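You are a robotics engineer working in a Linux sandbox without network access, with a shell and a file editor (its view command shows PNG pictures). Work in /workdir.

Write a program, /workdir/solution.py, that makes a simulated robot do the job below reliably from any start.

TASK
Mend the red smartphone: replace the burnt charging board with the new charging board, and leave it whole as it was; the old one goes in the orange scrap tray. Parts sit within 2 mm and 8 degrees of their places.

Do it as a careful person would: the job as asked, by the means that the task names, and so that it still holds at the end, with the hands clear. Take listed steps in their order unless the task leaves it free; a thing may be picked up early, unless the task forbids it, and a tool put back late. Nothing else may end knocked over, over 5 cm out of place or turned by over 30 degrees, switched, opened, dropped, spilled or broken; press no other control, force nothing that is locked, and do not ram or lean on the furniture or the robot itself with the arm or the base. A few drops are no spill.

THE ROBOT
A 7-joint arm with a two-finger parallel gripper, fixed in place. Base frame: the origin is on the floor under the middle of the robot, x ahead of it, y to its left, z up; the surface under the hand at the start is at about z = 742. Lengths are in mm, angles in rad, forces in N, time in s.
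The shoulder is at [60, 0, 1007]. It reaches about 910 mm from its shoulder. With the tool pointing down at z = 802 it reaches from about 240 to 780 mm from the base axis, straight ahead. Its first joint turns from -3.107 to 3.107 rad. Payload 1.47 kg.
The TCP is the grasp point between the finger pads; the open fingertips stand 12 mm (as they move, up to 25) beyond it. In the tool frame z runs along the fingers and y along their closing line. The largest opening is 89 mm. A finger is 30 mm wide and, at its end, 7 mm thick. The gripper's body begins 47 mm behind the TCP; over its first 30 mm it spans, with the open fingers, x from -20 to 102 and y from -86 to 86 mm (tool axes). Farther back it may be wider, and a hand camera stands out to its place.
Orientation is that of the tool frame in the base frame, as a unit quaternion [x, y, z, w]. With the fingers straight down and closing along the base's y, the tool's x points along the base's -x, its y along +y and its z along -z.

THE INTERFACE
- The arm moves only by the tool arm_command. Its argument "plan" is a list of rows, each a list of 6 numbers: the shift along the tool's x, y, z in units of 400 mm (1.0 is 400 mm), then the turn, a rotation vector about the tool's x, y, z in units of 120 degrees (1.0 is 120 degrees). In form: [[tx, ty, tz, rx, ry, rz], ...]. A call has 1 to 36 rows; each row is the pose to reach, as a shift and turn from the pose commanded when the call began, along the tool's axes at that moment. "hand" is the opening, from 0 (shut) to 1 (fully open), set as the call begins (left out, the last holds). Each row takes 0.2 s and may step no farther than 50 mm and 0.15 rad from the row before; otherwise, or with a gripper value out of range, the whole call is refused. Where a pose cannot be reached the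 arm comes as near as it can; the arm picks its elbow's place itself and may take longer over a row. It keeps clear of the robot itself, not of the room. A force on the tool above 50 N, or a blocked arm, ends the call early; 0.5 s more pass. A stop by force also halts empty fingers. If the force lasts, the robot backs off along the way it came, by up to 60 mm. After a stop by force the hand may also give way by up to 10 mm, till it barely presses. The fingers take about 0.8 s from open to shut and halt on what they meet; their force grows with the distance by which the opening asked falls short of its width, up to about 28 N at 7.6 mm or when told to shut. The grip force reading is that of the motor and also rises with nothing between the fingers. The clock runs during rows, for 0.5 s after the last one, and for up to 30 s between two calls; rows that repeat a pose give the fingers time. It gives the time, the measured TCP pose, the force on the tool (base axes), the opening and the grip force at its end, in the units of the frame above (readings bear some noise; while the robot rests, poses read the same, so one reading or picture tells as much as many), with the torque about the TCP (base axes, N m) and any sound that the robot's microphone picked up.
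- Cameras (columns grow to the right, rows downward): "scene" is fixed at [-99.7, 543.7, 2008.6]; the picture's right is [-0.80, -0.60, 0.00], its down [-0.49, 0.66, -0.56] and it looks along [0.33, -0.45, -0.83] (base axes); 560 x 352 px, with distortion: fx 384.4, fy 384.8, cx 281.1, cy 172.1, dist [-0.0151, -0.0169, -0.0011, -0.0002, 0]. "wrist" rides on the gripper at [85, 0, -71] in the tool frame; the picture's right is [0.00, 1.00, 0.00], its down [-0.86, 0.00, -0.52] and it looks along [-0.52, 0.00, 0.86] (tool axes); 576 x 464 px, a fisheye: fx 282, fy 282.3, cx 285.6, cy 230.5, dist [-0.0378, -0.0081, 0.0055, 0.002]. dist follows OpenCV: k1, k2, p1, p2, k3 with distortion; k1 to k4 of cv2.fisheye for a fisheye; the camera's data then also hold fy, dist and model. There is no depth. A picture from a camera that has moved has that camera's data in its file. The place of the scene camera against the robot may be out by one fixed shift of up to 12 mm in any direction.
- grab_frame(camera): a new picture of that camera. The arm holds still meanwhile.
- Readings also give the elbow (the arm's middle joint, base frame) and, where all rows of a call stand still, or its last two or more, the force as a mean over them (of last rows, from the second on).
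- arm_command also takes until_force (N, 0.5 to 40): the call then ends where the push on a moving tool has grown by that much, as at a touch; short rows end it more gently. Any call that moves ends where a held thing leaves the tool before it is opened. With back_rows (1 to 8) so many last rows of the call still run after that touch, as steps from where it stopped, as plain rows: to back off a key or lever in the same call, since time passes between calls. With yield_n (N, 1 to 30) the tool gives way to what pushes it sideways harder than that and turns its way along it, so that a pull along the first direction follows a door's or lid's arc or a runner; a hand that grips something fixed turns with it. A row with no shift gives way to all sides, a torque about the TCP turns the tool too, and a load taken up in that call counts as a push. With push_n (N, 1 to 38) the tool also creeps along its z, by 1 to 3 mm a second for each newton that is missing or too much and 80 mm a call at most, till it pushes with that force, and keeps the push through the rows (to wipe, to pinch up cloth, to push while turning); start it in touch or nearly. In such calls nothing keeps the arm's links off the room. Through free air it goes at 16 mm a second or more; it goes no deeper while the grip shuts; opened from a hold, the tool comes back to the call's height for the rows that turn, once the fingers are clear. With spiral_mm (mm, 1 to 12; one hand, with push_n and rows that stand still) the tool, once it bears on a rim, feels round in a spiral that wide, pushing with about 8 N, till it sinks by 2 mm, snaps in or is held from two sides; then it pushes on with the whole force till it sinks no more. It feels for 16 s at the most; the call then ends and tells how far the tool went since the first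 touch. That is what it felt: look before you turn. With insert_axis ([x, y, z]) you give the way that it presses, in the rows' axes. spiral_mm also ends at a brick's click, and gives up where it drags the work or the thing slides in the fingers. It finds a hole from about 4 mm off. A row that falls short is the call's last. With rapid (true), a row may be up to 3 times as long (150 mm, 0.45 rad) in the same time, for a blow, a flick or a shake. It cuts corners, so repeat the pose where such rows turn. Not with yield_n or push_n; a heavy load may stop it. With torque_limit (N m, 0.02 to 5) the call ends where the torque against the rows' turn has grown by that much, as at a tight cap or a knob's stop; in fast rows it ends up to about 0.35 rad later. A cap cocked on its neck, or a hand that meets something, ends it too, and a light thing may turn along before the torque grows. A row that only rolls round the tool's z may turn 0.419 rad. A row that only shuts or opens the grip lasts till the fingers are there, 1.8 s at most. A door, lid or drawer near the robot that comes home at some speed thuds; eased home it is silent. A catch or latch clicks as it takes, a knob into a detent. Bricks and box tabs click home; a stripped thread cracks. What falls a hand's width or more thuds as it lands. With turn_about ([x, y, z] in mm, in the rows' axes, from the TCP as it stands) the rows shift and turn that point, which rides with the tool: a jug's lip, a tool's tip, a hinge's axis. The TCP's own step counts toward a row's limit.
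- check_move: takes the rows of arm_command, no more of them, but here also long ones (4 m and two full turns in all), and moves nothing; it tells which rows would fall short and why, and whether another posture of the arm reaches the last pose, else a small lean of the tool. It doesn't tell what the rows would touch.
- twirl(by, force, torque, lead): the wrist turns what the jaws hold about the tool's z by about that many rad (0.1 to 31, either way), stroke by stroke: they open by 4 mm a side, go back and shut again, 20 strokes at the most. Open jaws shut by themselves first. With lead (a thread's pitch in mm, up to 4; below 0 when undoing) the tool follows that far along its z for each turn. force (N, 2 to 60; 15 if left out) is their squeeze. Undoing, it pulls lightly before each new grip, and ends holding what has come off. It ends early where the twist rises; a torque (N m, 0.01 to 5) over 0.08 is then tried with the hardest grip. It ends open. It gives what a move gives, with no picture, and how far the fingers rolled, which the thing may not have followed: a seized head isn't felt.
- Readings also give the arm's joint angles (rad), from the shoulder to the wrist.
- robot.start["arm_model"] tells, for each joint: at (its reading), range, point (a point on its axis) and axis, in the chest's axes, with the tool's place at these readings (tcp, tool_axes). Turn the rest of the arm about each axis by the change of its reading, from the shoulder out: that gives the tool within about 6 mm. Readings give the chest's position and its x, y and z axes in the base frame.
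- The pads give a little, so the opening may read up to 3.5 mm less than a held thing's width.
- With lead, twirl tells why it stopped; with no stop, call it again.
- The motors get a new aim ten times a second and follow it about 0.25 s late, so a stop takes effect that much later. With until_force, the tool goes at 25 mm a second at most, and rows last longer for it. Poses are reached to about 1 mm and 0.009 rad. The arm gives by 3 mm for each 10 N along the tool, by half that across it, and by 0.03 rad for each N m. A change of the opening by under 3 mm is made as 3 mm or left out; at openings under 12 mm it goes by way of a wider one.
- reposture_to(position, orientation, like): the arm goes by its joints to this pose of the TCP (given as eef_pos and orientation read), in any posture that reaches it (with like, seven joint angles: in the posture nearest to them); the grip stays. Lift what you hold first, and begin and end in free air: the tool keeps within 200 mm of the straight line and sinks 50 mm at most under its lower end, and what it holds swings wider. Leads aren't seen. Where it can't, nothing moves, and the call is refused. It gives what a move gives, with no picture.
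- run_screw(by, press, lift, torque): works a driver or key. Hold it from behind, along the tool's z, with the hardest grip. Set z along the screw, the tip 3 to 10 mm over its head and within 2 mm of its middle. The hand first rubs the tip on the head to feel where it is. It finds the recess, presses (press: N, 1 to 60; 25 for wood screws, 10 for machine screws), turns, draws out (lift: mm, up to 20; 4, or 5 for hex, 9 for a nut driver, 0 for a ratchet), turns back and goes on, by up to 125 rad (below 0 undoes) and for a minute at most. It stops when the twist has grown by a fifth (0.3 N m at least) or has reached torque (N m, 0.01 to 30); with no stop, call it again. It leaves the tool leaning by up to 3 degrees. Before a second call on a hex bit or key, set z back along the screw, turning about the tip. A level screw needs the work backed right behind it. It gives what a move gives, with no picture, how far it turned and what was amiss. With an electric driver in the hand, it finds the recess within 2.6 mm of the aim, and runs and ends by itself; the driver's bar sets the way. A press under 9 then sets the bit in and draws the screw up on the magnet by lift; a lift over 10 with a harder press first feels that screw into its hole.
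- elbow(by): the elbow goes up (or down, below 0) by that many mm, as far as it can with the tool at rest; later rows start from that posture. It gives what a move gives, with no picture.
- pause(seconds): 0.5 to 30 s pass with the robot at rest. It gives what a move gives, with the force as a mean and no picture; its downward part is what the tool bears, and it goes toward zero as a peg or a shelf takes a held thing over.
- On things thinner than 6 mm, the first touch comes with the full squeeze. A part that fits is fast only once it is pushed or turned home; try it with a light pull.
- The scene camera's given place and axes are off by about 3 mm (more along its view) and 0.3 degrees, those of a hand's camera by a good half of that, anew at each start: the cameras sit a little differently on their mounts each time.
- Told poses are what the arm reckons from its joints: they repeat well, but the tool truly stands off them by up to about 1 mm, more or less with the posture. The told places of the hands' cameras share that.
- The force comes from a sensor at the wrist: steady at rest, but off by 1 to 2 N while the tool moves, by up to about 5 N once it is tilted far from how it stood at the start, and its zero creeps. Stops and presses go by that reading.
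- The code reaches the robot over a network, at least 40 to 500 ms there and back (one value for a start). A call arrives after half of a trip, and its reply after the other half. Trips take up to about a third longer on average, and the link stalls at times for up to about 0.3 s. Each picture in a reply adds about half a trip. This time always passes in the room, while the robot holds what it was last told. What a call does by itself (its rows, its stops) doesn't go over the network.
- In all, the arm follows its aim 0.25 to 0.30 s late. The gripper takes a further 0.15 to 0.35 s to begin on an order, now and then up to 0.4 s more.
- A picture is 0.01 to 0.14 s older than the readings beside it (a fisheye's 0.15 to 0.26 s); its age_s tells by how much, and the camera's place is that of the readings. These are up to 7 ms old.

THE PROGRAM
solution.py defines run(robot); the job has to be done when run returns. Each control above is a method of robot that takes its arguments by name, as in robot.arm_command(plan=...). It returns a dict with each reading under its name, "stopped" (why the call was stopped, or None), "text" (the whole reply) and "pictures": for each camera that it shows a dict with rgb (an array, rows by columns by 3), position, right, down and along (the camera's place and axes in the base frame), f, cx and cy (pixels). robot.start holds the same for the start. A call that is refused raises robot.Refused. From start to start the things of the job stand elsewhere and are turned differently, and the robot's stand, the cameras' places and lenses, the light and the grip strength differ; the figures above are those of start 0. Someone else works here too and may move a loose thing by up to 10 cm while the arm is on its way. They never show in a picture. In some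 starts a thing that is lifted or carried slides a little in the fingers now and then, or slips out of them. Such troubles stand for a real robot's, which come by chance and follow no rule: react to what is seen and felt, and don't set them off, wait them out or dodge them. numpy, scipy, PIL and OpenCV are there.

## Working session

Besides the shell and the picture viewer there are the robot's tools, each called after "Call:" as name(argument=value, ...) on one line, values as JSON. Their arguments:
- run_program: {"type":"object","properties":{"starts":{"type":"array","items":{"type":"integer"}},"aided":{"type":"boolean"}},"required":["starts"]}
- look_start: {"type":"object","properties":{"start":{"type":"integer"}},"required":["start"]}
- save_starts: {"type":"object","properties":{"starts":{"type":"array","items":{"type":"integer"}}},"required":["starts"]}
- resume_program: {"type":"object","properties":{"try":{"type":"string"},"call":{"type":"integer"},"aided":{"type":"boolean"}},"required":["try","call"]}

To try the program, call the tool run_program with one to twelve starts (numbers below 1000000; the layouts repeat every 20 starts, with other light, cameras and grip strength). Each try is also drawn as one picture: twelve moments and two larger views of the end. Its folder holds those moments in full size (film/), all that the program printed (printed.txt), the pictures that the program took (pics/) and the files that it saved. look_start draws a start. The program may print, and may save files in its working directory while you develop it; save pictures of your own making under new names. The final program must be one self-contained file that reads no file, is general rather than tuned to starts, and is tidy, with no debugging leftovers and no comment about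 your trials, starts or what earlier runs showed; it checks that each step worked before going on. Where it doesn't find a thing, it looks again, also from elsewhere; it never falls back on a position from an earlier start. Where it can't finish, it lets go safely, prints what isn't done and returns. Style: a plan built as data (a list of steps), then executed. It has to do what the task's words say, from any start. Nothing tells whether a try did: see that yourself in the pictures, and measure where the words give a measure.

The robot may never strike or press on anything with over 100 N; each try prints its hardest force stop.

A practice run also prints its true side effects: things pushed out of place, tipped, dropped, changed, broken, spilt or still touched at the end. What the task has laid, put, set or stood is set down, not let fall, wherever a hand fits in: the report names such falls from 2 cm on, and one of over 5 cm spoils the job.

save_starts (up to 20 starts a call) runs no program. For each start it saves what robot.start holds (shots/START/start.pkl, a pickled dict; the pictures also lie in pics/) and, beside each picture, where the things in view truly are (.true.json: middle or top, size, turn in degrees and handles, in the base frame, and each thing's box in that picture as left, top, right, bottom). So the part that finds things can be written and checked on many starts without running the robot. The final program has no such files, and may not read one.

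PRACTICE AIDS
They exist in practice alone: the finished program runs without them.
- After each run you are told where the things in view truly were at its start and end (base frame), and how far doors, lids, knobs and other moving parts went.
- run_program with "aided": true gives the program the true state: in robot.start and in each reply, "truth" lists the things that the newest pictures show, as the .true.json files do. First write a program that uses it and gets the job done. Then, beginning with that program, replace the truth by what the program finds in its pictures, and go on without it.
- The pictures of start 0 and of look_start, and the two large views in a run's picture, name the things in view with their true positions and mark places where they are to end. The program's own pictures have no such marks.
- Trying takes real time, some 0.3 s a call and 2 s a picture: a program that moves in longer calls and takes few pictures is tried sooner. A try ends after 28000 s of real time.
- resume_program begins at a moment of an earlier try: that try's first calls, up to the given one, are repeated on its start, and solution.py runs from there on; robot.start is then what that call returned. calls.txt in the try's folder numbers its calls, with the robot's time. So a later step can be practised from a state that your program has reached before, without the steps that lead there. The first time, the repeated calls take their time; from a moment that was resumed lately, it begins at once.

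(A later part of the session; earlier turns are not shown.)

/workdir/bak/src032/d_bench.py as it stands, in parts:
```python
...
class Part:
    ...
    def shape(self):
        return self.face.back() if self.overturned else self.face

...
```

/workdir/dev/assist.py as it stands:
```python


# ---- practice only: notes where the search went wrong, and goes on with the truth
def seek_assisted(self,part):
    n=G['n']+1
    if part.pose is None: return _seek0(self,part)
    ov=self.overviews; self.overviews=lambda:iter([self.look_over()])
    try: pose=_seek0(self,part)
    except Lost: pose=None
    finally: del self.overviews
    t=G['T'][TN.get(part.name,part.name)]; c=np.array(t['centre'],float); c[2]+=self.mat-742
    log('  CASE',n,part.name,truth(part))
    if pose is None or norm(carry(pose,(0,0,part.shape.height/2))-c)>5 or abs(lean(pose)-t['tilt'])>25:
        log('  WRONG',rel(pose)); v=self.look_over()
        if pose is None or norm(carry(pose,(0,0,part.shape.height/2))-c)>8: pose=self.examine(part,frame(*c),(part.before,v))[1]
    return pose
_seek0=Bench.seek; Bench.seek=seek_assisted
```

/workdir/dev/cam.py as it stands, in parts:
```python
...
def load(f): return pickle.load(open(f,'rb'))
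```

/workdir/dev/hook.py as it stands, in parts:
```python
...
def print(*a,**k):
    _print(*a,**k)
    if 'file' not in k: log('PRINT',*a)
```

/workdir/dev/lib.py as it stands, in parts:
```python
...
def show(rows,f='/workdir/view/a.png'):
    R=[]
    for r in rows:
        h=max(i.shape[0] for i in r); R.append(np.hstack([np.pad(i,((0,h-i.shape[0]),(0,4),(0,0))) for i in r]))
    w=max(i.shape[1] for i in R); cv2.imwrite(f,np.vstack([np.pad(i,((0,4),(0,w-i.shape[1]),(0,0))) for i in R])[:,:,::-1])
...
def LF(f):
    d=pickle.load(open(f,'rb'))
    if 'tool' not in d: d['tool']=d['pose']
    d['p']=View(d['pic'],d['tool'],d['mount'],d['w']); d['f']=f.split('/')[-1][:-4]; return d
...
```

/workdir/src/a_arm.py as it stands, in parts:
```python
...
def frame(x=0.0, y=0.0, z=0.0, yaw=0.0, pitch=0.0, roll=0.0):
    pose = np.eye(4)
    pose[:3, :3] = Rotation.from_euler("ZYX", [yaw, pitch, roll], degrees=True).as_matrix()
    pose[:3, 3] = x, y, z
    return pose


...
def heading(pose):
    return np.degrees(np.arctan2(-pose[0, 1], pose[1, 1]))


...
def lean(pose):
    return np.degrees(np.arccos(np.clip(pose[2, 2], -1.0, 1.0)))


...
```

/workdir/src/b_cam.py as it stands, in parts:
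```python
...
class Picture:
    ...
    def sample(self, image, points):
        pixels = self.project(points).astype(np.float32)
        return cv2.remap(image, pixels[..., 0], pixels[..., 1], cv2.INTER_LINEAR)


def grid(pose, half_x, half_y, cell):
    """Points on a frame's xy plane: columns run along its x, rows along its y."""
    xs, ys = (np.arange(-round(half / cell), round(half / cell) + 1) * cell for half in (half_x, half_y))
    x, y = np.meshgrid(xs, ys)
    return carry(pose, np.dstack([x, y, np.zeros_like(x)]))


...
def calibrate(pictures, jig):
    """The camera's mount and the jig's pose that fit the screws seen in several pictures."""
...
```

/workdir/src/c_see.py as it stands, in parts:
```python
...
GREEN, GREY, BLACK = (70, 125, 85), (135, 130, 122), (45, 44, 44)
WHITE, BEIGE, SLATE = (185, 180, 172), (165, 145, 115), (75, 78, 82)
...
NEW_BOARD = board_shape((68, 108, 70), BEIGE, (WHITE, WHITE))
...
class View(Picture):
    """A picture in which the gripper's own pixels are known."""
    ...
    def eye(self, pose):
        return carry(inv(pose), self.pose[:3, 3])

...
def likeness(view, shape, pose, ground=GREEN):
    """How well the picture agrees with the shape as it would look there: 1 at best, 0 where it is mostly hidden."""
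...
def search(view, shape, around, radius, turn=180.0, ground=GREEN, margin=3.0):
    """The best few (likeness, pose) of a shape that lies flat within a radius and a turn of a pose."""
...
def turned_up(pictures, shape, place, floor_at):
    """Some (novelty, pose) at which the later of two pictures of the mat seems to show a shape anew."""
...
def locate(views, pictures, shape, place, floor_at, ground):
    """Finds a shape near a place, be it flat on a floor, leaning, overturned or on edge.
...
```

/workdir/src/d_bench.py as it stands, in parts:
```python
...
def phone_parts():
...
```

```bash
cd /workdir; ls runs/039_start236/pics | grep png | tr '\n' ' '; tail -60 runs/039_start236/calls.txt | cut -c1-140; ls dev
```

```text
000_scene.png 000_wrist.png 003_wrist.png 005_wrist.png 014_wrist.png 017_wrist.png 019_wrist.png 021_wrist.png 024_wrist.png 028_wrist.png 030_wrist.png 033_wrist.png 035_wrist.png 038_wrist.png 040_wrist.png 043_wrist.png 045_wrist.png 048_wrist.png 060_wrist.png 074_wrist.png 076_wrist.png 085_wrist.png 097_wrist.png 099_wrist.png 109_wrist.png 120_wrist.png 122_wrist.png 130_wrist.png 142_wrist.png 144_wrist.png 152_wrist.png 164_wrist.png 166_wrist.png 168_wrist.png 172_wrist.png 175_wrist.png 178_wrist.png 180_wrist.png 182_wrist.png 185_wrist.png 187_wrist.png 190_wrist.png 192_wrist.png 195_wrist.png 197_wrist.png 199_wrist.png 202_wrist.png 204_wrist.png 206_wrist.png 115 207.2 s arm_command
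116 208.2 s arm_command
117 208.3 s grab_frame
118 211.4 s arm_command
119 211.5 s grab_frame
120 213.5 s arm_command
121 214.4 s arm_command
122 215.4 s arm_command
123 217.8 s arm_command
124 219.9 s arm_command
125 221.3 s arm_command
126 221.4 s grab_frame
127 223.5 s arm_command
128 224.3 s arm_command
129 226.4 s arm_command
130 228.7 s arm_command
131 230.2 s arm_command
132 231.2 s arm_command
133 233.4 s arm_command
134 234.9 s arm_command
135 235.9 s arm_command
136 237.1 s arm_command
137 237.2 s grab_frame
138 239.0 s arm_command
139 239.1 s grab_frame
140 241.3 s arm_command
141 241.4 s grab_frame
142 245.4 s arm_command
143 246.4 s arm_command
144 246.5 s grab_frame
145 250.6 s arm_command
146 251.6 s arm_command
147 251.7 s grab_frame
148 262.1 s arm_command
149 262.2 s grab_frame
150 265.6 s arm_command
151 265.7 s grab_frame
152 273.8 s arm_command
153 273.9 s grab_frame
154 283.9 s arm_command
155 284.0 s grab_frame
156 287.4 s arm_command
157 287.5 s grab_frame
158 299.9 s arm_command
159 300.0 s grab_frame
160 311.1 s arm_command
161 311.2 s grab_frame
162 322.6 s arm_command
163 322.7 s grab_frame
164 326.1 s arm_command
165 326.2 s grab_frame
166 338.4 s arm_command
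167 338.5 s grab_frame
168 348.4 s arm_command
169 348.5 s grab_frame
170 358.9 s arm_command
171 359.0 s grab_frame
172 362.4 s arm_command
173 362.5 s grab_frame
174 373.1 s arm_command
aid1.py
assist.py
ba.py
ba2.py
cam.py
cases.py
drop.py
e1.py
e10.py
e11.py
e12.py
e2.py
e3.py
e4.py
e5.py
e6.py
e7.py
e8.py
e9.py
ed.py
ev.sh
fing.py
full.py
g1.py
g10.py
g11.py
g2.py
g3.py
g4.py
g5.py
g6.py
g7.py
g8.py
g9.py
h1.py
h2.py
hook.py
lib.py
lib0.py
loc.py
m1.npy
mk_resume.py
mounts.pkl
rep.sh
res.py
sheet.py
stress.sh
t_back.py
t_cal.py
t_conc.py
t_diff.py
t_ex.py
t_grip.py
t_loc.py
t_map.py
t_spot.py
t_tray.py
t_up.py
t_upv.py
x.py
x1.py
x2.py
```

View /workdir/runs/039_start236/film.png

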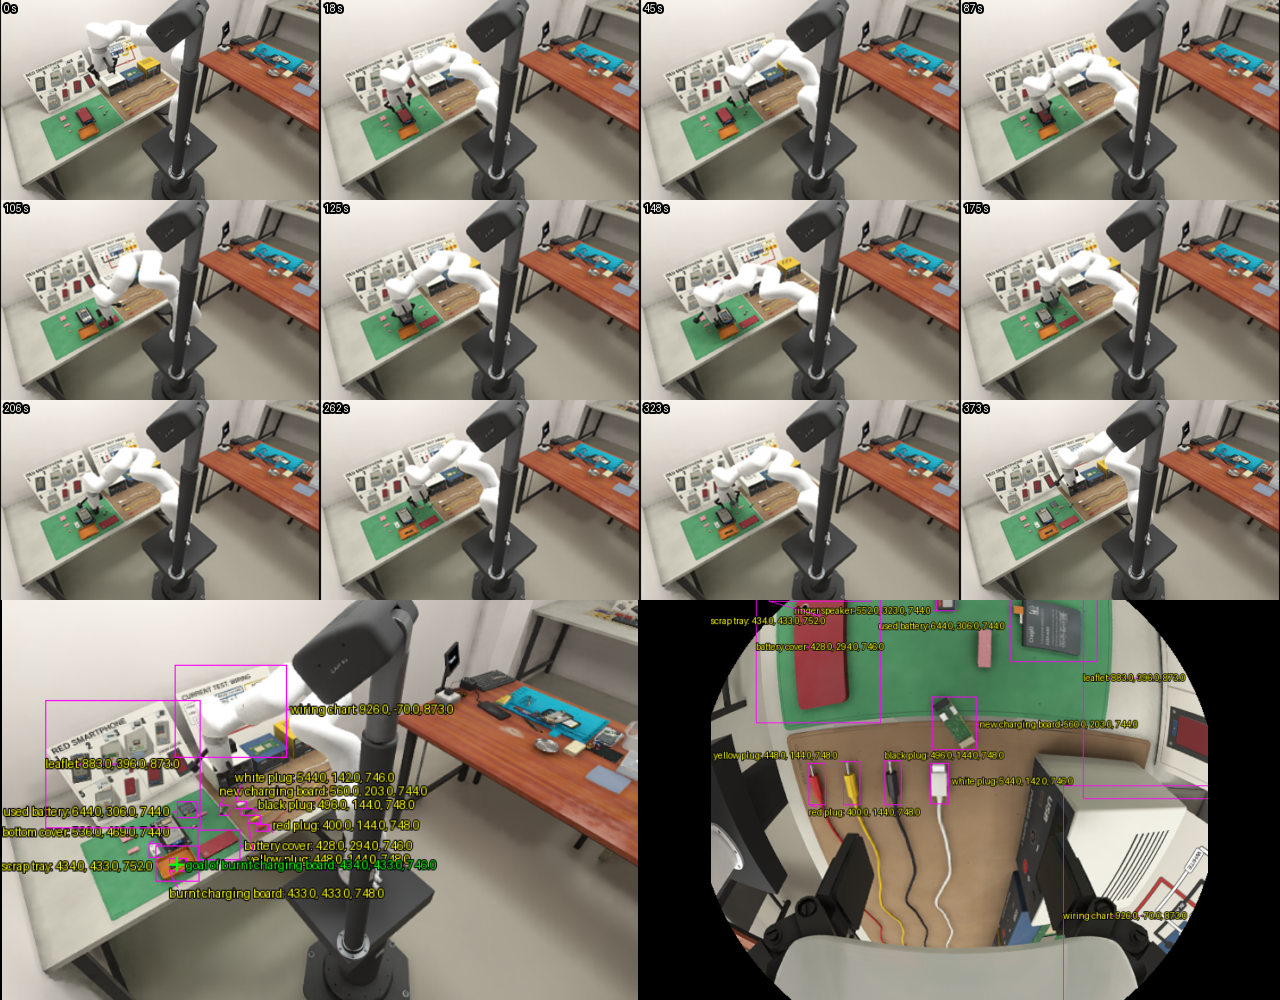

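```bash
cd /workdir && python3 - <<'E'
import glob,cv2,numpy as np
fs=sorted(glob.glob('runs/039_start236/pics/*_wrist.png'))
sel=[f for f in fs if int(f.split('/')[-1][:3]) in (5,30,33,35,38,40,43,45,48,76,99,122,144,168,172,175,178,180,182,185)]
ims=[]
for f in sel[:20]:
    im=cv2.imread(f)[0:400,60:520]
    im=cv2.resize(im,(345,300))
    cv2.putText(im,f.split('/')[-1][:3],(4,16),0,0.6,(0,255,255),2)
    ims.append(im)
while len(ims)%5: ims.append(np.zeros_like(ims[0]))
cv2.imwrite('/tmp/m236.png',np.vstack([np.hstack(ims[i:i+5]) for i in range(0,len(ims),5)]))
E
cat dev/hook.py; cat dev/t_ex.py; cat dev/res.py; cat dev/lib.py; cat runs/039_start236/pics/175_wrist.json; ls runs/039_start236
```

```text
# ---- development hooks
import pickle, sys, time, os
np.set_printoptions(precision=2,suppress=True,linewidth=200)
LOG=open('log.txt','w'); CL=open('moves.txt','w'); _print=print
def log(*a): print(*a,file=LOG,flush=True)
def off(a,b):
    o=offset(a,b); return np.r_[o[:3],np.degrees(o[3:])]
TN={'battery':'used battery','speaker':'ringer speaker','burnt board':'burnt charging board','new board':'new charging board'}
G=dict(n=0,T={},bench=None,calls=0,t=0)
class Spy:
    def __init__(s,r): s.r=r; s.start=r.start; s.Refused=r.Refused
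    def __getattr__(s,k):
        f=getattr(s.r,k)
        def g(**kw):
            o=f(**kw); G['calls']+=1; G['t']=o.get('t',G['t'])
            for t in o.get('truth',[]) or []: G['T'][t['name']]=t
            G['truth']=o.get('truth')
            if k!='grab_frame':
                b=G['bench']; fr=sys._getframe(1); nm=[]
                while fr:
                    if fr.f_code.co_name not in('w','_call','_send','move','drive','run','<module>'): nm.append(fr.f_code.co_name)
                    fr=fr.f_back
                pp=told_pose(o); q=pp[:3,3]-(b.jig[:3,3] if b and b.jig is not None else 0)
                _print(G['calls'],o['t'],'/'.join(nm[:2]),len(kw.get('plan',[])),q.round(1),round(heading(pp)),'F',o.get('mean force',o['ft_force']),'w',o['width'],(o['stopped'] or '')[:200],file=CL,flush=True)
            h=[l for l in o['text'].split('\n') if 'heard' in l]
            if k=='arm_command' and (h or (o['stopped'] and ('until_force' not in kw or 'left' in o['stopped']))): log('    ! call',G['calls'],h,o['stopped'],'w',o['width'],o['ft_force'])
            return o
        return g
def rel(p):
    b=G['bench']; 
    if p is None or b.jig is None: return None
    return np.r_[(inv(b.jig)@p)[:3,3],wrap(heading(p)-heading(b.jig)),lean(p)]
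def truth(part):
    t=G['T'].get(TN.get(part.name,part.name)); b=G['bench']
    return '' if not t else f"truth {np.array(t['centre'])-b.jig[:3,3].round()} {wrap(t['yaw']+90)} {t['tilt']}"
_look=Bench.look
def look(self,pose=None):
    G['bench']=self; v=_look(self,pose); G['n']+=1
    fr=sys._getframe(1); names=[]
    while fr and len(names)<4:
        if fr.f_code.co_name not in('w','look_at','attempts','guesses','<genexpr>','<listcomp>'): names.append(fr.f_code.co_name)
        fr=fr.f_back
    tag=f"{G['n']:03d}_{names[0]}_{G.get('part','')}".replace(' ','')
    pickle.dump(dict(pic=v.data,tool=v.tool,w=self.arm.width,truth=G['truth'],mount=self.mount,jig=self.jig,tray=self.tray,call=G['calls'],free=None if self.free is None else np.packbits(self.free),bare=None if self.bare is None else np.packbits(self.bare),P={k:(p.pose,p.held,p.seated,p.square) for k,p in self.parts.items()}),open(tag+'.pkl','wb'))
    return v
Bench.look=look
def trace(owner,name,after=None,before=None):
    f=getattr(owner,name) if not isinstance(owner,dict) else owner[name]
    def w(*a,**k):
        if before: before(*a,**k)
        r=f(*a,**k)
        if after: after(r,*a,**k)
        return r
    w.__name__=name
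    if isinstance(owner,dict): owner[name]=w
    else: setattr(owner,name,w)
g_=globals()
def _mp(b,p,d): G['part']=p.name; log(f"== {p.name} {d.__name__} call {G['calls']} t {G['t']} pic {G['n']}")
trace(g_,'move_part',before=_mp)
trace(Bench,'find_jig',lambda r,b:log('jig',b.jig[:3,3],round(heading(b.jig),2),'mount',off(camera_mount(b.robot.start),b.mount)))
trace(Bench,'find_tray',lambda r,b:log('  tray',rel(b.tray),G['T'].get('orange scrap tray',{}).get('top',0)-b.jig[:3,3].round()))
trace(Bench,'confirm',lambda r,b,p:log('  confirm',G['n'],rel(r),None if r is None else off(p.pose,r)[[0,1,5]],truth(p)))
trace(Bench,'examine',lambda r,b,p,pose,c:log('  examine',G['n'],int(100*r[0]),G.pop('m',''),rel(pose)[:3],'->',rel(r[1]@p.shape.middle),truth(p)))
trace(g_,'locate',lambda r,*a:G.update(m=[int(100*x) for x in r[1:]]))
trace(g_,'draw_clear',lambda r,b,p:log('  dragged',rel(p.pose)[:2]))
trace(g_,'feel_down',lambda r,b,p,t,o,d:log('  felt',int(o),rel(t@DOWN)[[0,1,3,4]],int(r),int(10*(b.arm.pose[2,3]-t[2,3]))))
trace(g_,'stand_on_edge',lambda r,b,p:log('  stood')); trace(g_,'tip_over',lambda r,b,p:log('  tipped'))
trace(g_,'shut_on',lambda r,b,p,pose,*a:log('  shut',r,'w',b.arm.width,'off',off(tool_for(pose,p.grip,p.span),b.arm.pose),'F',b.arm.force,'z',round(pose[2,3]-b.mat,2)))
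trace(g_,'slide_in_hand',lambda r,b,p,*a:log('  hold',G['n'],round(r,2),truth(p),rel(b.arm.pose@p.held)))
trace(g_,'set_down',lambda r,b,p,pose,l:log('  down',r,rel(pose)))
def _fi(arm,tool,*a): G['tool']=tool; G['idle']=arm.force
def _fo(r,arm,*a): G['tool']=None; log('  ->',arm.latched)
trace(g_,'feel_in',lambda r,*a:log('  sunk',r),_fi); trace(g_,'push_home',_fo); trace(g_,'press_on',lambda r,b,p:log('  pressed',b.arm.latched),before=lambda b,p:G.update(tool=b.jig@p.seat@frame(z=p.shape.height+24)@DOWN)); trace(g_,'lay_aside',before=lambda *a:G.update(tool=None)); trace(g_,'recover',before=lambda *a:G.update(tool=None)); trace(g_,'let_go',before=lambda *a:G.update(tool=None))
def _mv(r,arm,*a,**k):
    if G.get('tool') is not None: log('     ',arm.pose[:3,3]-G['tool'][:3,3],arm.force-G['idle'])
trace(Arm,'drive',_mv)
_run=run
def run(robot):
    try: _run(Spy(robot))
    finally: log('end calls',G['calls'],'t',G['t'],'cpu',round(time.process_time()))
def print(*a,**k):
    _print(*a,**k)
    if 'file' not in k: log('PRINT',*a)
# offline: every logged examine whose guess was near the truth
exec(open('lib.py').read())
import re
from multiprocessing import Pool
cv2.setNumThreads(1)
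def ex_cases(pats):
    out=[]
    for run in sorted(sum([glob.glob(f'/workdir/runs/{p}*') for p in pats],[])):
        fs={int(f.split('/')[-1][:3]):f for f in glob.glob(run+'/*.pkl')}; before=None; seen=[]; name='new board'
        for l in open(run+'/log.txt'):
            if l.startswith('=='): before=int(l.split()[-1])+1; name=re.match(r'== (.*) \w+ call',l)[1]
            m=re.match(r'  examine (\d+) \d+ \[.*?\] \[(.*?)\] -> \[(.*?)\] truth \[(.*)\] (\S+) (\S+)',l)
            if m:
                n=int(m[1]); g=np.array(m[2].split(),float); c=np.array(m[4].split(),float); yaw,tilt=float(m[5]),float(m[6])
                if norm((g-c)[:2])>22 or any(k==name and norm(c-q)<4 and abs(t-tilt)<4 for k,q,t in seen): continue
                seen.append((name,c,tilt)); after=max(k for k in fs if k<n and 'look_over' in fs[k])
                out.append(dict(run=run.split('/')[-1],n=n,name=name,c=c,g=g,yaw=yaw,tilt=tilt,before=fs[before or after],after=fs[after],close=[fs[n-1],fs[n]]))
    return out
class Fake(Bench):
    def __init__(b,d):
        b.parts=phone_parts(); b.mount,b.jig,b.tray=d['mount'],d['jig'],d['tray']; b.cells=grid(b.jig,*MAP_HALF,MAP_CELL); n=b.cells.shape[:2]
        b.free,b.bare=(np.unpackbits(d[k])[:n[0]*n[1]].reshape(n).astype(bool) for k in ('free','bare'))
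        for k,v in d['P'].items(): p=b.parts[k]; p.pose,p.held,p.seated,p.square=v[:4]
def one(a):
    i,k=a; ds=[LF(f) for f in k['close']]; b=Fake(ds[1]); p=b.parts[k['name']]; s=p.shape; jig=b.jig
    c=jig[:3,3].round()+k['c']; c[2]=jig[2,3]+k['c'][2]; it=iter(ds); b.look_at=lambda *a,**k:next(it)['p']
    t0=time.time(); trust,pose=b.examine(p,jig@frame(*k['g']),[LF(k[x])['p'] for x in ('before','after')])
    e=carry(pose,(0,0,s.height/2))-c; flat=min(k['tilt'],180-k['tilt'])<1 and k['c'][2]<6.5; gotflat=min(lean(pose),180-lean(pose))<.1 and pose[2,3]-b.mat<10
    bad=norm(e)>3.5 or abs(lean(pose)-k['tilt'])>10 or flat!=gotflat or (k['tilt']<45 and abs(wrap(heading(pose)-k['yaw']))>6) or trust<.5
    return bad,f"{i} {k['run'][2:3]}{k['run'][9:]}/{k['n']} {k['name']} z{k['c'][2]:.0f} t{int(k['tilt'])}->{lean(pose):.0f} e{e.round().astype(int)} yaw{wrap(heading(pose)-k['yaw']):.0f} trust{trust:.2f}",pose,k
if __name__=='__main__':
    C=list(enumerate(ex_cases(os.environ.get('RUNS','034 035').split()))); sel=[int(a) for a in sys.argv[1:]]
    R=Pool(2).map(one,[c for c in C if not sel or c[0] in sel],1)
    for r in R:
        if r[0] or sel: print('BAD' if r[0] else '',r[1])
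    print(len(R),'bad',sum(r[0] for r in R))
    if not sel: pickle.dump(R,open('/tmp/ex.pkl','wb'))


def restore(robot,f):
    robot=Spy(robot); d=pickle.load(open(f,'rb')); b=Bench(robot); G['bench']=b
    b.mount,b.jig,b.tray=d['mount'],d['jig'],d['tray']
    b.cells=grid(b.jig,*MAP_HALF,MAP_CELL); n=b.cells.shape[:2]
    b.free=np.unpackbits(d['free'])[:n[0]*n[1]].reshape(n).astype(bool); b.bare=b.free.copy()
    if d.get('bare') is not None: b.bare=np.unpackbits(d['bare'])[:n[0]*n[1]].reshape(n).astype(bool)
    for k,v in d['P'].items():
        p=b.parts[k]; p.pose,p.held,p.seated,p.square=v[:4]
        if p.held is not None: b.arm.load=b.arm.width
    return b
import pickle,glob,sys,os,time
exec(''.join(open(f).read() for f in sorted(glob.glob('/workdir/src/[a-e]_*.py'))))
np.set_printoptions(precision=2,suppress=True,linewidth=180)
def L(run,tag,k=0):
    fs=sorted(glob.glob(f'/workdir/runs/{run}*/*{tag}.pkl')); d=pickle.load(open(fs[k],'rb')); d['p']=Picture(d['pic'],d['mount']); return d
def rect(p,pose,hx,hy,cell=0.1,gam=0.7,tick=5,label=''):
    pts=grid(pose,hx,hy,cell); px=p.project(pts).astype(np.float32)
    im=cv2.remap(p.rgb,px[...,0],px[...,1],cv2.INTER_CUBIC); im=np.clip(im/np.percentile(im,99.5),0,1)**gam*255; im=im.astype(np.uint8).copy()
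    H,W=im.shape[:2]
    for x in range(-int(hx//tick)*tick,int(hx)+1,tick):
        for y in range(-int(hy//tick)*tick,int(hy)+1,tick):
            cv2.circle(im,(int(round(x/cell))+W//2,int(round(y/cell))+H//2),2 if x*y==0 else 1,(0,255,255),-1)
    cv2.putText(im,label,(4,14),0,.45,(255,255,0),1)
    return im
def show(rows,f='/workdir/view/a.png'):
    R=[]
    for r in rows:
        h=max(i.shape[0] for i in r); R.append(np.hstack([np.pad(i,((0,h-i.shape[0]),(0,4),(0,0))) for i in r]))
    w=max(i.shape[1] for i in R); cv2.imwrite(f,np.vstack([np.pad(i,((0,4),(0,w-i.shape[1]),(0,0))) for i in R])[:,:,::-1])
def L(run,tag,k=0):
    fs=sorted(glob.glob(f'/workdir/runs/{run}*/{tag}*.pkl')); return LF(fs[k])
def LF(f):
    d=pickle.load(open(f,'rb'))
    if 'tool' not in d: d['tool']=d['pose']
    d['p']=View(d['pic'],d['tool'],d['mount'],d['w']); d['f']=f.split('/')[-1][:-4]; return d
SH=dict(cover=COVER,bottom=BOTTOM_COVER,battery=BATTERY,speaker=SPEAKER,new=NEW_BOARD,burnt=BURNT_BOARD)
def off(a,b):
    o=offset(a,b); return np.r_[o[:3],np.degrees(o[3:])]
{"position": [446.9, 436.3, 1038.2], "right": [0.1797, 0.9837, -0.0017], "down": [0.8428, -0.1531, 0.5161], "along": [0.5073, -0.0941, -0.8566], "f": 282.0, "cx": 285.6, "cy": 230.5, "fy": 282.3, "dist": [-0.0378, -0.0081, 0.0055, 0.002], "model": "fisheye", "age_s": 0.181}calls.txt
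film
film.png
pics
printed.txt
solution.py
```

View /tmp/m236.png

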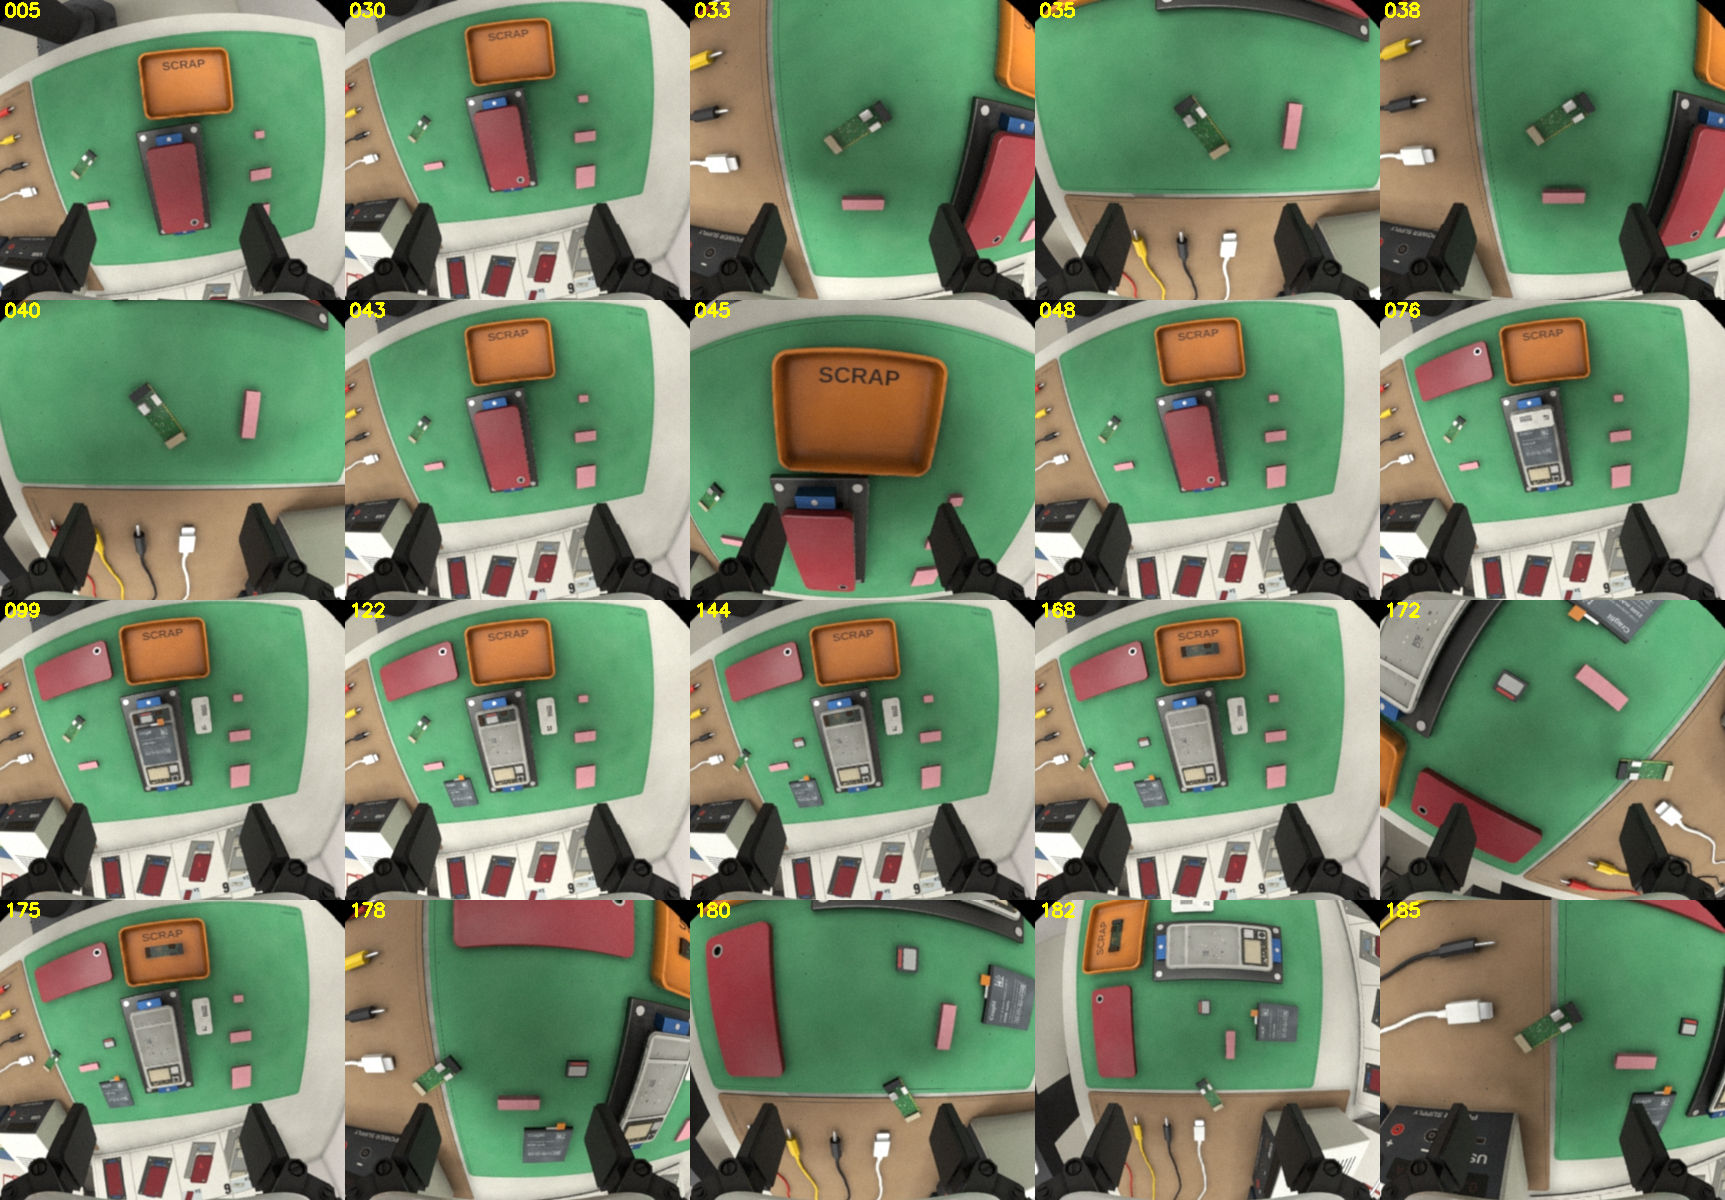

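```bash
cd /workdir
cat > dev/t_236.py <<'E'
exec(open('lib.py').read())
import json
R='/workdir/runs/039_start236/pics/'
def cam(n):
    d=json.load(open(R+f'{n:03d}_wrist.json')); d['rgb']=cv2.imread(R+f'{n:03d}_wrist.png')[:,:,::-1]
    c=frame(*d['position']); c[:3,:3]=Rotation.from_matrix(np.column_stack([d['right'],d['down'],d['along']])).as_matrix(); return d,c
M=np.eye(4); M[:3,:3]=Rotation.from_matrix(np.column_stack([[0,1,0],[-.857,0,-.515],[-.515,0,.857]])).as_matrix(); M[:3,3]=85,0,-71
def V(n,w=89):
    d,c=cam(n); return View(d,c@inv(M),M,w)
jig=frame(570,400,742)
mount,jig=calibrate([V(n) for n in (14,17,19,21,24,28)],jig)
def V(n,w=89):
    d,c=cam(n); return View(d,c@inv(M),mount,w)
def rel(p): return np.r_[(inv(jig)@p)[:3,3],heading(p),lean(p)].round()
if __name__=='__main__':
    print(jig[:3,3])
    v=V(175)
    for name,pts in dict(green=(-20,-90),brown=(-60,-220),white=(-220,50),white2=(170,100)).items():
        print(name,np.median(v.sample(v.rgb,grid(jig@frame(*pts),8,8,1)).reshape(-1,3),axis=0))
    for n in (175,182,178,180):
        v=V(n)
        for g,m in ((GREEN,3),((150,118,90),3),(WHITE,3),(GREEN,0)):
            print(n,g,m,[(round(s,2),rel(p)[[0,1,3]]) for s,p in search(v,NEW_BOARD,jig,260,ground=g,margin=m)])
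    fl=lambda p:np.full(p.shape[:-1],742.)
    for b in (168,122,30):
        print(b,[(round(float(s),2),rel(p)[[0,1]]) for s,p in turned_up((V(b),V(175)),NEW_BOARD,jig,fl)])
        for g in (GREEN,(150,118,90)):
            r=locate([V(178),V(180)],(V(b),V(175)),NEW_BOARD,frame(560,203,742),fl,g); print('  ',rel(r[0]),np.round(r[1:],2))
E
cd dev && time python3 t_236.py
```

```text
[570.44 400.38 742.  ]
green [ 95.08 165.18 117.16]
brown [180.94 150.98 116.34]
white [0. 0. 0.]
white2 [209.01 207.18 193.79]
175 (70, 125, 85) 3 [(0.43, array([ -12., -196.,   30.])), (0.42, array([-18., -91.,   5.])), (0.41, array([ -4., -78.,  85.]))]
175 (150, 118, 90) 3 [(0.66, array([ -11., -196.,   35.])), (0.58, array([  -4., -206., -140.])), (0.57, array([-136.,   34.,  175.]))]
175 (185, 180, 172) 3 [(0.62, array([ -12., -195.,   35.])), (0.53, array([  -4., -207., -140.])), (0.49, array([  -3., -204., -105.]))]
175 (70, 125, 85) 0 [(0.76, array([ -11., -196.,   35.])), (0.64, array([125., -75.,  95.])), (0.64, array([ 125., -108.,   90.]))]
182 (70, 125, 85) 3 [(0.49, array([ -11., -197.,   30.])), (0.44, array([ -19.,  -62., -180.])), (0.42, array([-64.,  43., 155.]))]
182 (150, 118, 90) 3 [(0.6, array([-137.,   35.,  175.])), (0.59, array([ -11., -197.,   35.])), (0.54, array([-137.,   32.,    0.]))]
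182 (185, 180, 172) 3 [(0.5, array([-181., -178.,  -95.])), (0.49, array([ -11., -197.,   40.])), (0.49, array([-33.,  47.,  90.]))]
182 (70, 125, 85) 0 [(0.81, array([ -11., -197.,   35.])), (0.66, array([ 126., -111.,   90.])), (0.64, array([126., -73., 100.]))]
178 (70, 125, 85) 3 [(0.49, array([ -11., -195.,   40.])), (0.44, array([ -4., -76.,  95.])), (0.37, array([ -38., -160., -140.]))]
178 (150, 118, 90) 3 [(0.63, array([ -13., -197.,   35.])), (0.55, array([  -5., -207., -145.])), (0.49, array([  -2., -205., -110.]))]
178 (185, 180, 172) 3 [(0.58, array([ -13., -196.,   35.])), (0.48, array([  -6., -208., -145.])), (0.46, array([  -1., -206., -110.]))]
178 (70, 125, 85) 0 [(0.81, array([ -12., -197.,   35.])), (0.66, array([ 35., 132., -95.])), (0.64, array([ 123., -116.,   80.]))]
180 (70, 125, 85) 3 [(0.47, array([ -12., -196.,   30.])), (0.41, array([ -4., -76.,  95.])), (0.39, array([-19., -92.,   5.]))]
180 (150, 118, 90) 3 [(0.66, array([ -12., -195.,   35.])), (0.55, array([  -4., -206., -140.])), (0.53, array([-180., -177.,  -95.]))]
180 (185, 180, 172) 3 [(0.6, array([ -12., -195.,   35.])), (0.48, array([  -4., -206., -140.])), (0.47, array([-180., -177.,  -95.]))]
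180 (70, 125, 85) 0 [(0.81, array([ -11., -195.,   35.])), (0.65, array([ 123., -113.,   85.])), (0.65, array([ 123., -104.,  100.]))]
168 [(0.03, array([-109., -100.])), (0.05, array([ -14., -207.])), (0.05, array([-80., -23.])), (0.03, array([ 15., 139.])), (0.02, array([-113.,  -90.])), (0.02, array([40., 11.])), (0.02, array([-106., -177.])), (0.04, array([108., -84.]))]
   [ -11. -197.    0.   33.    0.] [0.8  0.61 0.  ]
   [ -11. -197.    0.   33.    0.] [0.8  0.79 0.  ]
122 [(0.7, array([ -10., -196.])), (0.49, array([-137.,   34.])), (0.28, array([-21., -61.])), (0.1, array([-49., -18.])), (0.04, array([144., 102.])), (0.05, array([146., 183.])), (0.04, array([144.,  38.])), (0.06, array([144., 227.]))]
   [ -11. -197.    0.   33.    0.] [1.08 0.61 0.79]
   [ -11. -197.    0.   33.    0.] [1.08 0.79 0.79]
30 [(0.7, array([ -10., -197.])), (0.48, array([-141.,  -35.])), (0.34, array([52., -5.])), (0.32, array([-43.,  51.])), (0.28, array([ 17., -27.])), (0.34, array([-63.,  72.])), (0.3, array([ -2., -35.])), (0.3, array([ 59., -69.]))]
   [ -11. -197.    0.   33.    0.] [1.08 0.61 0.79]
   [ -11. -197.    0.   33.    0.] [1.08 0.79 0.79]
real	2m52.534s
user	3m16.135s
sys	0m3.275s
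```

```bash
cd /workdir && python3 - <<'E'
import glob,re,numpy as np
rows=[]
for f in sorted(glob.glob('runs/03[4-7]*/log.txt')):
    name='new board'
    for l in open(f):
        if l.startswith('=='): name=re.match(r'== (.*) \w+ call',l)[1]
        m=re.match(r'  examine (\d+) (\d+) \[(.*?)\] \[(.*?)\] -> \[(.*?)\] truth \[(.*)\] (\S+) (\S+)',l)
        if m:
            mer=[int(x) for x in m[3].split(',')]; p=np.array(m[5].split(),float); c=np.array(m[6].split(),float)
            rows.append((name,np.linalg.norm((p-c)[:2])<8,mer,p,float(m[8]),f[5:17],m[1]))
for name in sorted({r[0] for r in rows}):
    print(name)
    print('  true flat up:',sorted([tuple(r[2][:2]) for r in rows if r[0]==name and r[1] and r[4]<3])[:40])
    print('  false:',[(r[2],r[3][[0,1,4]].round().tolist()) for r in sorted([r for r in rows if r[0]==name and not r[1]],key=lambda r:-r[2][0])[:6]], sum(r[0]==name and not r[1] for r in rows))
E
cat dev/stress.sh dev/drop.py dev/ed.py dev/ev.sh; grep -l "moved\|Someone" runs/*/printed.txt | head
```

```text
#!/bin/sh
# dev/stress.sh SEED [assist] : builds the forced-drop version
cd /workdir; (cat dev/drop.py; [ -n "$2" ] && cat dev/assist.py; echo "SEED=$1; RATE={'battery cover':.5,'bottom cover':.7,'battery':.7,'speaker':.7,'burnt board':.7,'new board':.7}") > dev/x.py; ./build.sh dev dev/x.py


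# ---- practice only: lets parts fall on purpose
import random
_send0=Arm._send
D=dict(left=None,rng=None,todo={})
def _arm_drop(b,p,d):
    if D['rng'] is None: D['rng']=random.Random(int(abs(b.robot.start['pictures']['wrist']['rgb'].astype(int).sum()))+SEED)
    r=D['rng']; D['left']=r.uniform(15,190) if r.random()<RATE.get(p.name,0) else None
trace(g_,'move_part',before=_arm_drop)
def _send(self,path,**o):
    b=G['bench']
    if D['left'] is not None and self.load is not None and b.in_hand is not None:
        here=self.aim
        for k,pose in enumerate(path):
            d=norm(pose[:3,3]-here[:3,3])
            if d>D['left']:
                D['left']=None
                if k: _send0(self,path[:k],**o)
                if self.touched: return
                self.load=None; log('  DROP at',rel(self.pose@b.in_hand.held))
                rest=path[k:k+2]; _send0(self,rest+rest[-1:]*2,hand=(self.width+D['rng'].uniform(2,5))/89)
                raise Dropped('forced drop')
            D['left']-=d; here=pose
    _send0(self,path,**o)
Arm._send=_send
def sub(f,a,b):
    s=open(f).read(); assert s.count(a)==1,(f,a,s.count(a)); open(f,'w').write(s.replace(a,b))
def between(f,a,b,new):
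    s=open(f).read(); i=s.index(a); j=s.index(b,i); open(f,'w').write(s[:i]+new+s[j:])
A,B,C,D,E='src/a_arm.py','src/b_cam.py','src/c_see.py','src/d_bench.py','src/e_job.py'
#!/bin/sh
# events of a run: drops and what followed
for d in runs/$1*; do echo "## $d $(tail -1 $d/log.txt)"; grep -E '^==|DROP|PRINT|WRONG|examine|dragged|stood|tipped|felt|shut False|50 N|blocked|left the' $d/log.txt | grep -v 'forced drop' | sed -E 's/ +/ /g; s/\[ /[/g; s/([0-9])\.[0-9]*([] ])/\1\2/g; s/\.0$//; s/ call [0-9]+ t .*//; s/PRINT The [a-z ]*: /> /; s/stopped in row.*(50 N|blocked|left the).*/\1/; s/ examine ([0-9]+) ([0-9]+) (\[[^]]*\]) ?\[[^]]*\] ->/ ex\1 \2 \3/; s/the fingers had no room round it/noroom/; s/it lay the wrong way up/wrongway/; s/it has to be taken anew/anew/; s/ \]/]/g; s/,//g; s/truth/T/; s/ felt ([0-9]+) \[[^]]*\] [01] / f\1:/; s/DROP at .*/DROP/; s/PRINT The phone.*/OK/' | awk '/^==/{h=$0;next} /^ f[0-9]/{if(h)next} {if(h){printf "\n%s",h;h=""} if($0~/^ ex/)printf "\n"; printf "%s",$0}' | cut -c1-190; echo; done
runs/024_start14/printed.txt
runs/024_start19/printed.txt
runs/024_start7/printed.txt
runs/025_start7/printed.txt
runs/027_start25/printed.txt
runs/027_start26/printed.txt
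runs/027_start29/printed.txt
runs/032_start106/printed.txt
runs/032_start118/printed.txt
runs/033_start120/printed.txtTraceback (most recent call last):
  File "<stdin>", line 10, in <module>
ValueError: operands could not be broadcast together with shapes (5,) (3,) 
```

```bash
cd /workdir/dev && cat > t_floor.py <<'E'
exec(open('lib.py').read())
rows=[]
for run in sorted(glob.glob('/workdir/runs/035*'))[:6]:
    fs=sorted(glob.glob(run+'/*look_over*.pkl')); d=LF(fs[-1]); v=d['p']
    pts=grid(d['jig'],300,340,1.25); im=v.sample(v.rgb,pts); g=np.median(im[(im[...,1]>1.15*np.maximum(im[...,0],im[...,2]))],axis=0)
    k=np.array(GREEN)/g
    print(run[-12:],d['jig'][:2,3].round(),'brown',(np.median(v.sample(v.rgb,grid(d['jig']@frame(-40,-215),40,12,2)).reshape(-1,3),axis=0)*k).round(),'white',(np.median(v.sample(v.rgb,grid(d['jig']@frame(160,50),6,60,2)).reshape(-1,3),axis=0)*k).round(),(np.median(v.sample(v.rgb,grid(d['jig']@frame(0,285),60,10,2)).reshape(-1,3),axis=0)*k).round())
    im=np.uint8(im).copy()
    P=lambda x,y:(int((x+300)/1.25),int((y+340)/1.25))
    cv2.rectangle(im,P(-203,-187),P(148,262),(255,255,0),1); cv2.rectangle(im,P(-200,-340),P(125,-191),(0,255,255),1)
    rows.append(im)
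show([rows[:3],rows[3:]])
# is a lying part recognised in the overview?
res={}
for f in sorted(glob.glob('/workdir/runs/035*/*look_over*.pkl')):
    d=LF(f); P=phone_parts()
    for k,(pose,held,seated,sq) in d['P'].items():
        if pose is not None and not seated and held is None and k!='burnt board' and lean(pose)<1:
            res.setdefault(k,[]).append((likeness(d['p'],P[k].shape,pose),f[14:38]))
for k,r in res.items(): r.sort(); print(k,len(r),[round(x[0],2) for x in r[:14]],'median',round(r[len(r)//2][0],2),r[0][1])
E
python3 t_floor.py
```

```text
/035_start46 [570. 450.] brown [143. 118.  89.] white [176. 172. 158.] [172. 168. 154.]
/035_start47 [620. 399.] brown [147. 119.  90.] white [161. 156. 144.] [177. 171. 158.]
/035_start49 [570. 350.] brown [153. 124.  95.] white [185. 181. 169.] [176. 172. 160.]
/035_start50 [470. 401.] brown [138. 114.  86.] white [166. 164. 150.] [168. 166. 152.]
/035_start51 [470. 300.] brown [150. 124.  95.] white [168. 165. 153.] [173. 168. 157.]
/035_start52 [570. 449.] brown [138. 114.  86.] white [172. 169. 157.] [176. 172. 160.]
new board 71 [0.61, 0.62, 0.62, 0.62, 0.62, 0.64, 0.64, 0.66, 0.67, 0.67, 0.69, 0.69, 0.7, 0.7] median 0.77 035_start49/012_look_ove
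battery cover 124 [0.64, 0.68, 0.68, 0.69, 0.69, 0.69, 0.69, 0.7, 0.7, 0.7, 0.7, 0.7, 0.7, 0.7] median 0.77 035_start59/091_look_ove
bottom cover 101 [0.53, 0.63, 0.64, 0.65, 0.66, 0.67, 0.69, 0.69, 0.69, 0.7, 0.76, 0.77, 0.78, 0.79] median 0.88 035_start46/044_look_ove
battery 77 [0.04, 0.22, 0.25, 0.38, 0.4, 0.42, 0.43, 0.47, 0.49, 0.57, 0.58, 0.63, 0.66, 0.67] median 0.8 035_start59/056_look_ove
speaker 44 [0.01, 0.02, 0.11, 0.63, 0.67, 0.68, 0.75, 0.76, 0.8, 0.8, 0.8, 0.8, 0.81, 0.81] median 0.84 035_start56/042_look_ove
```

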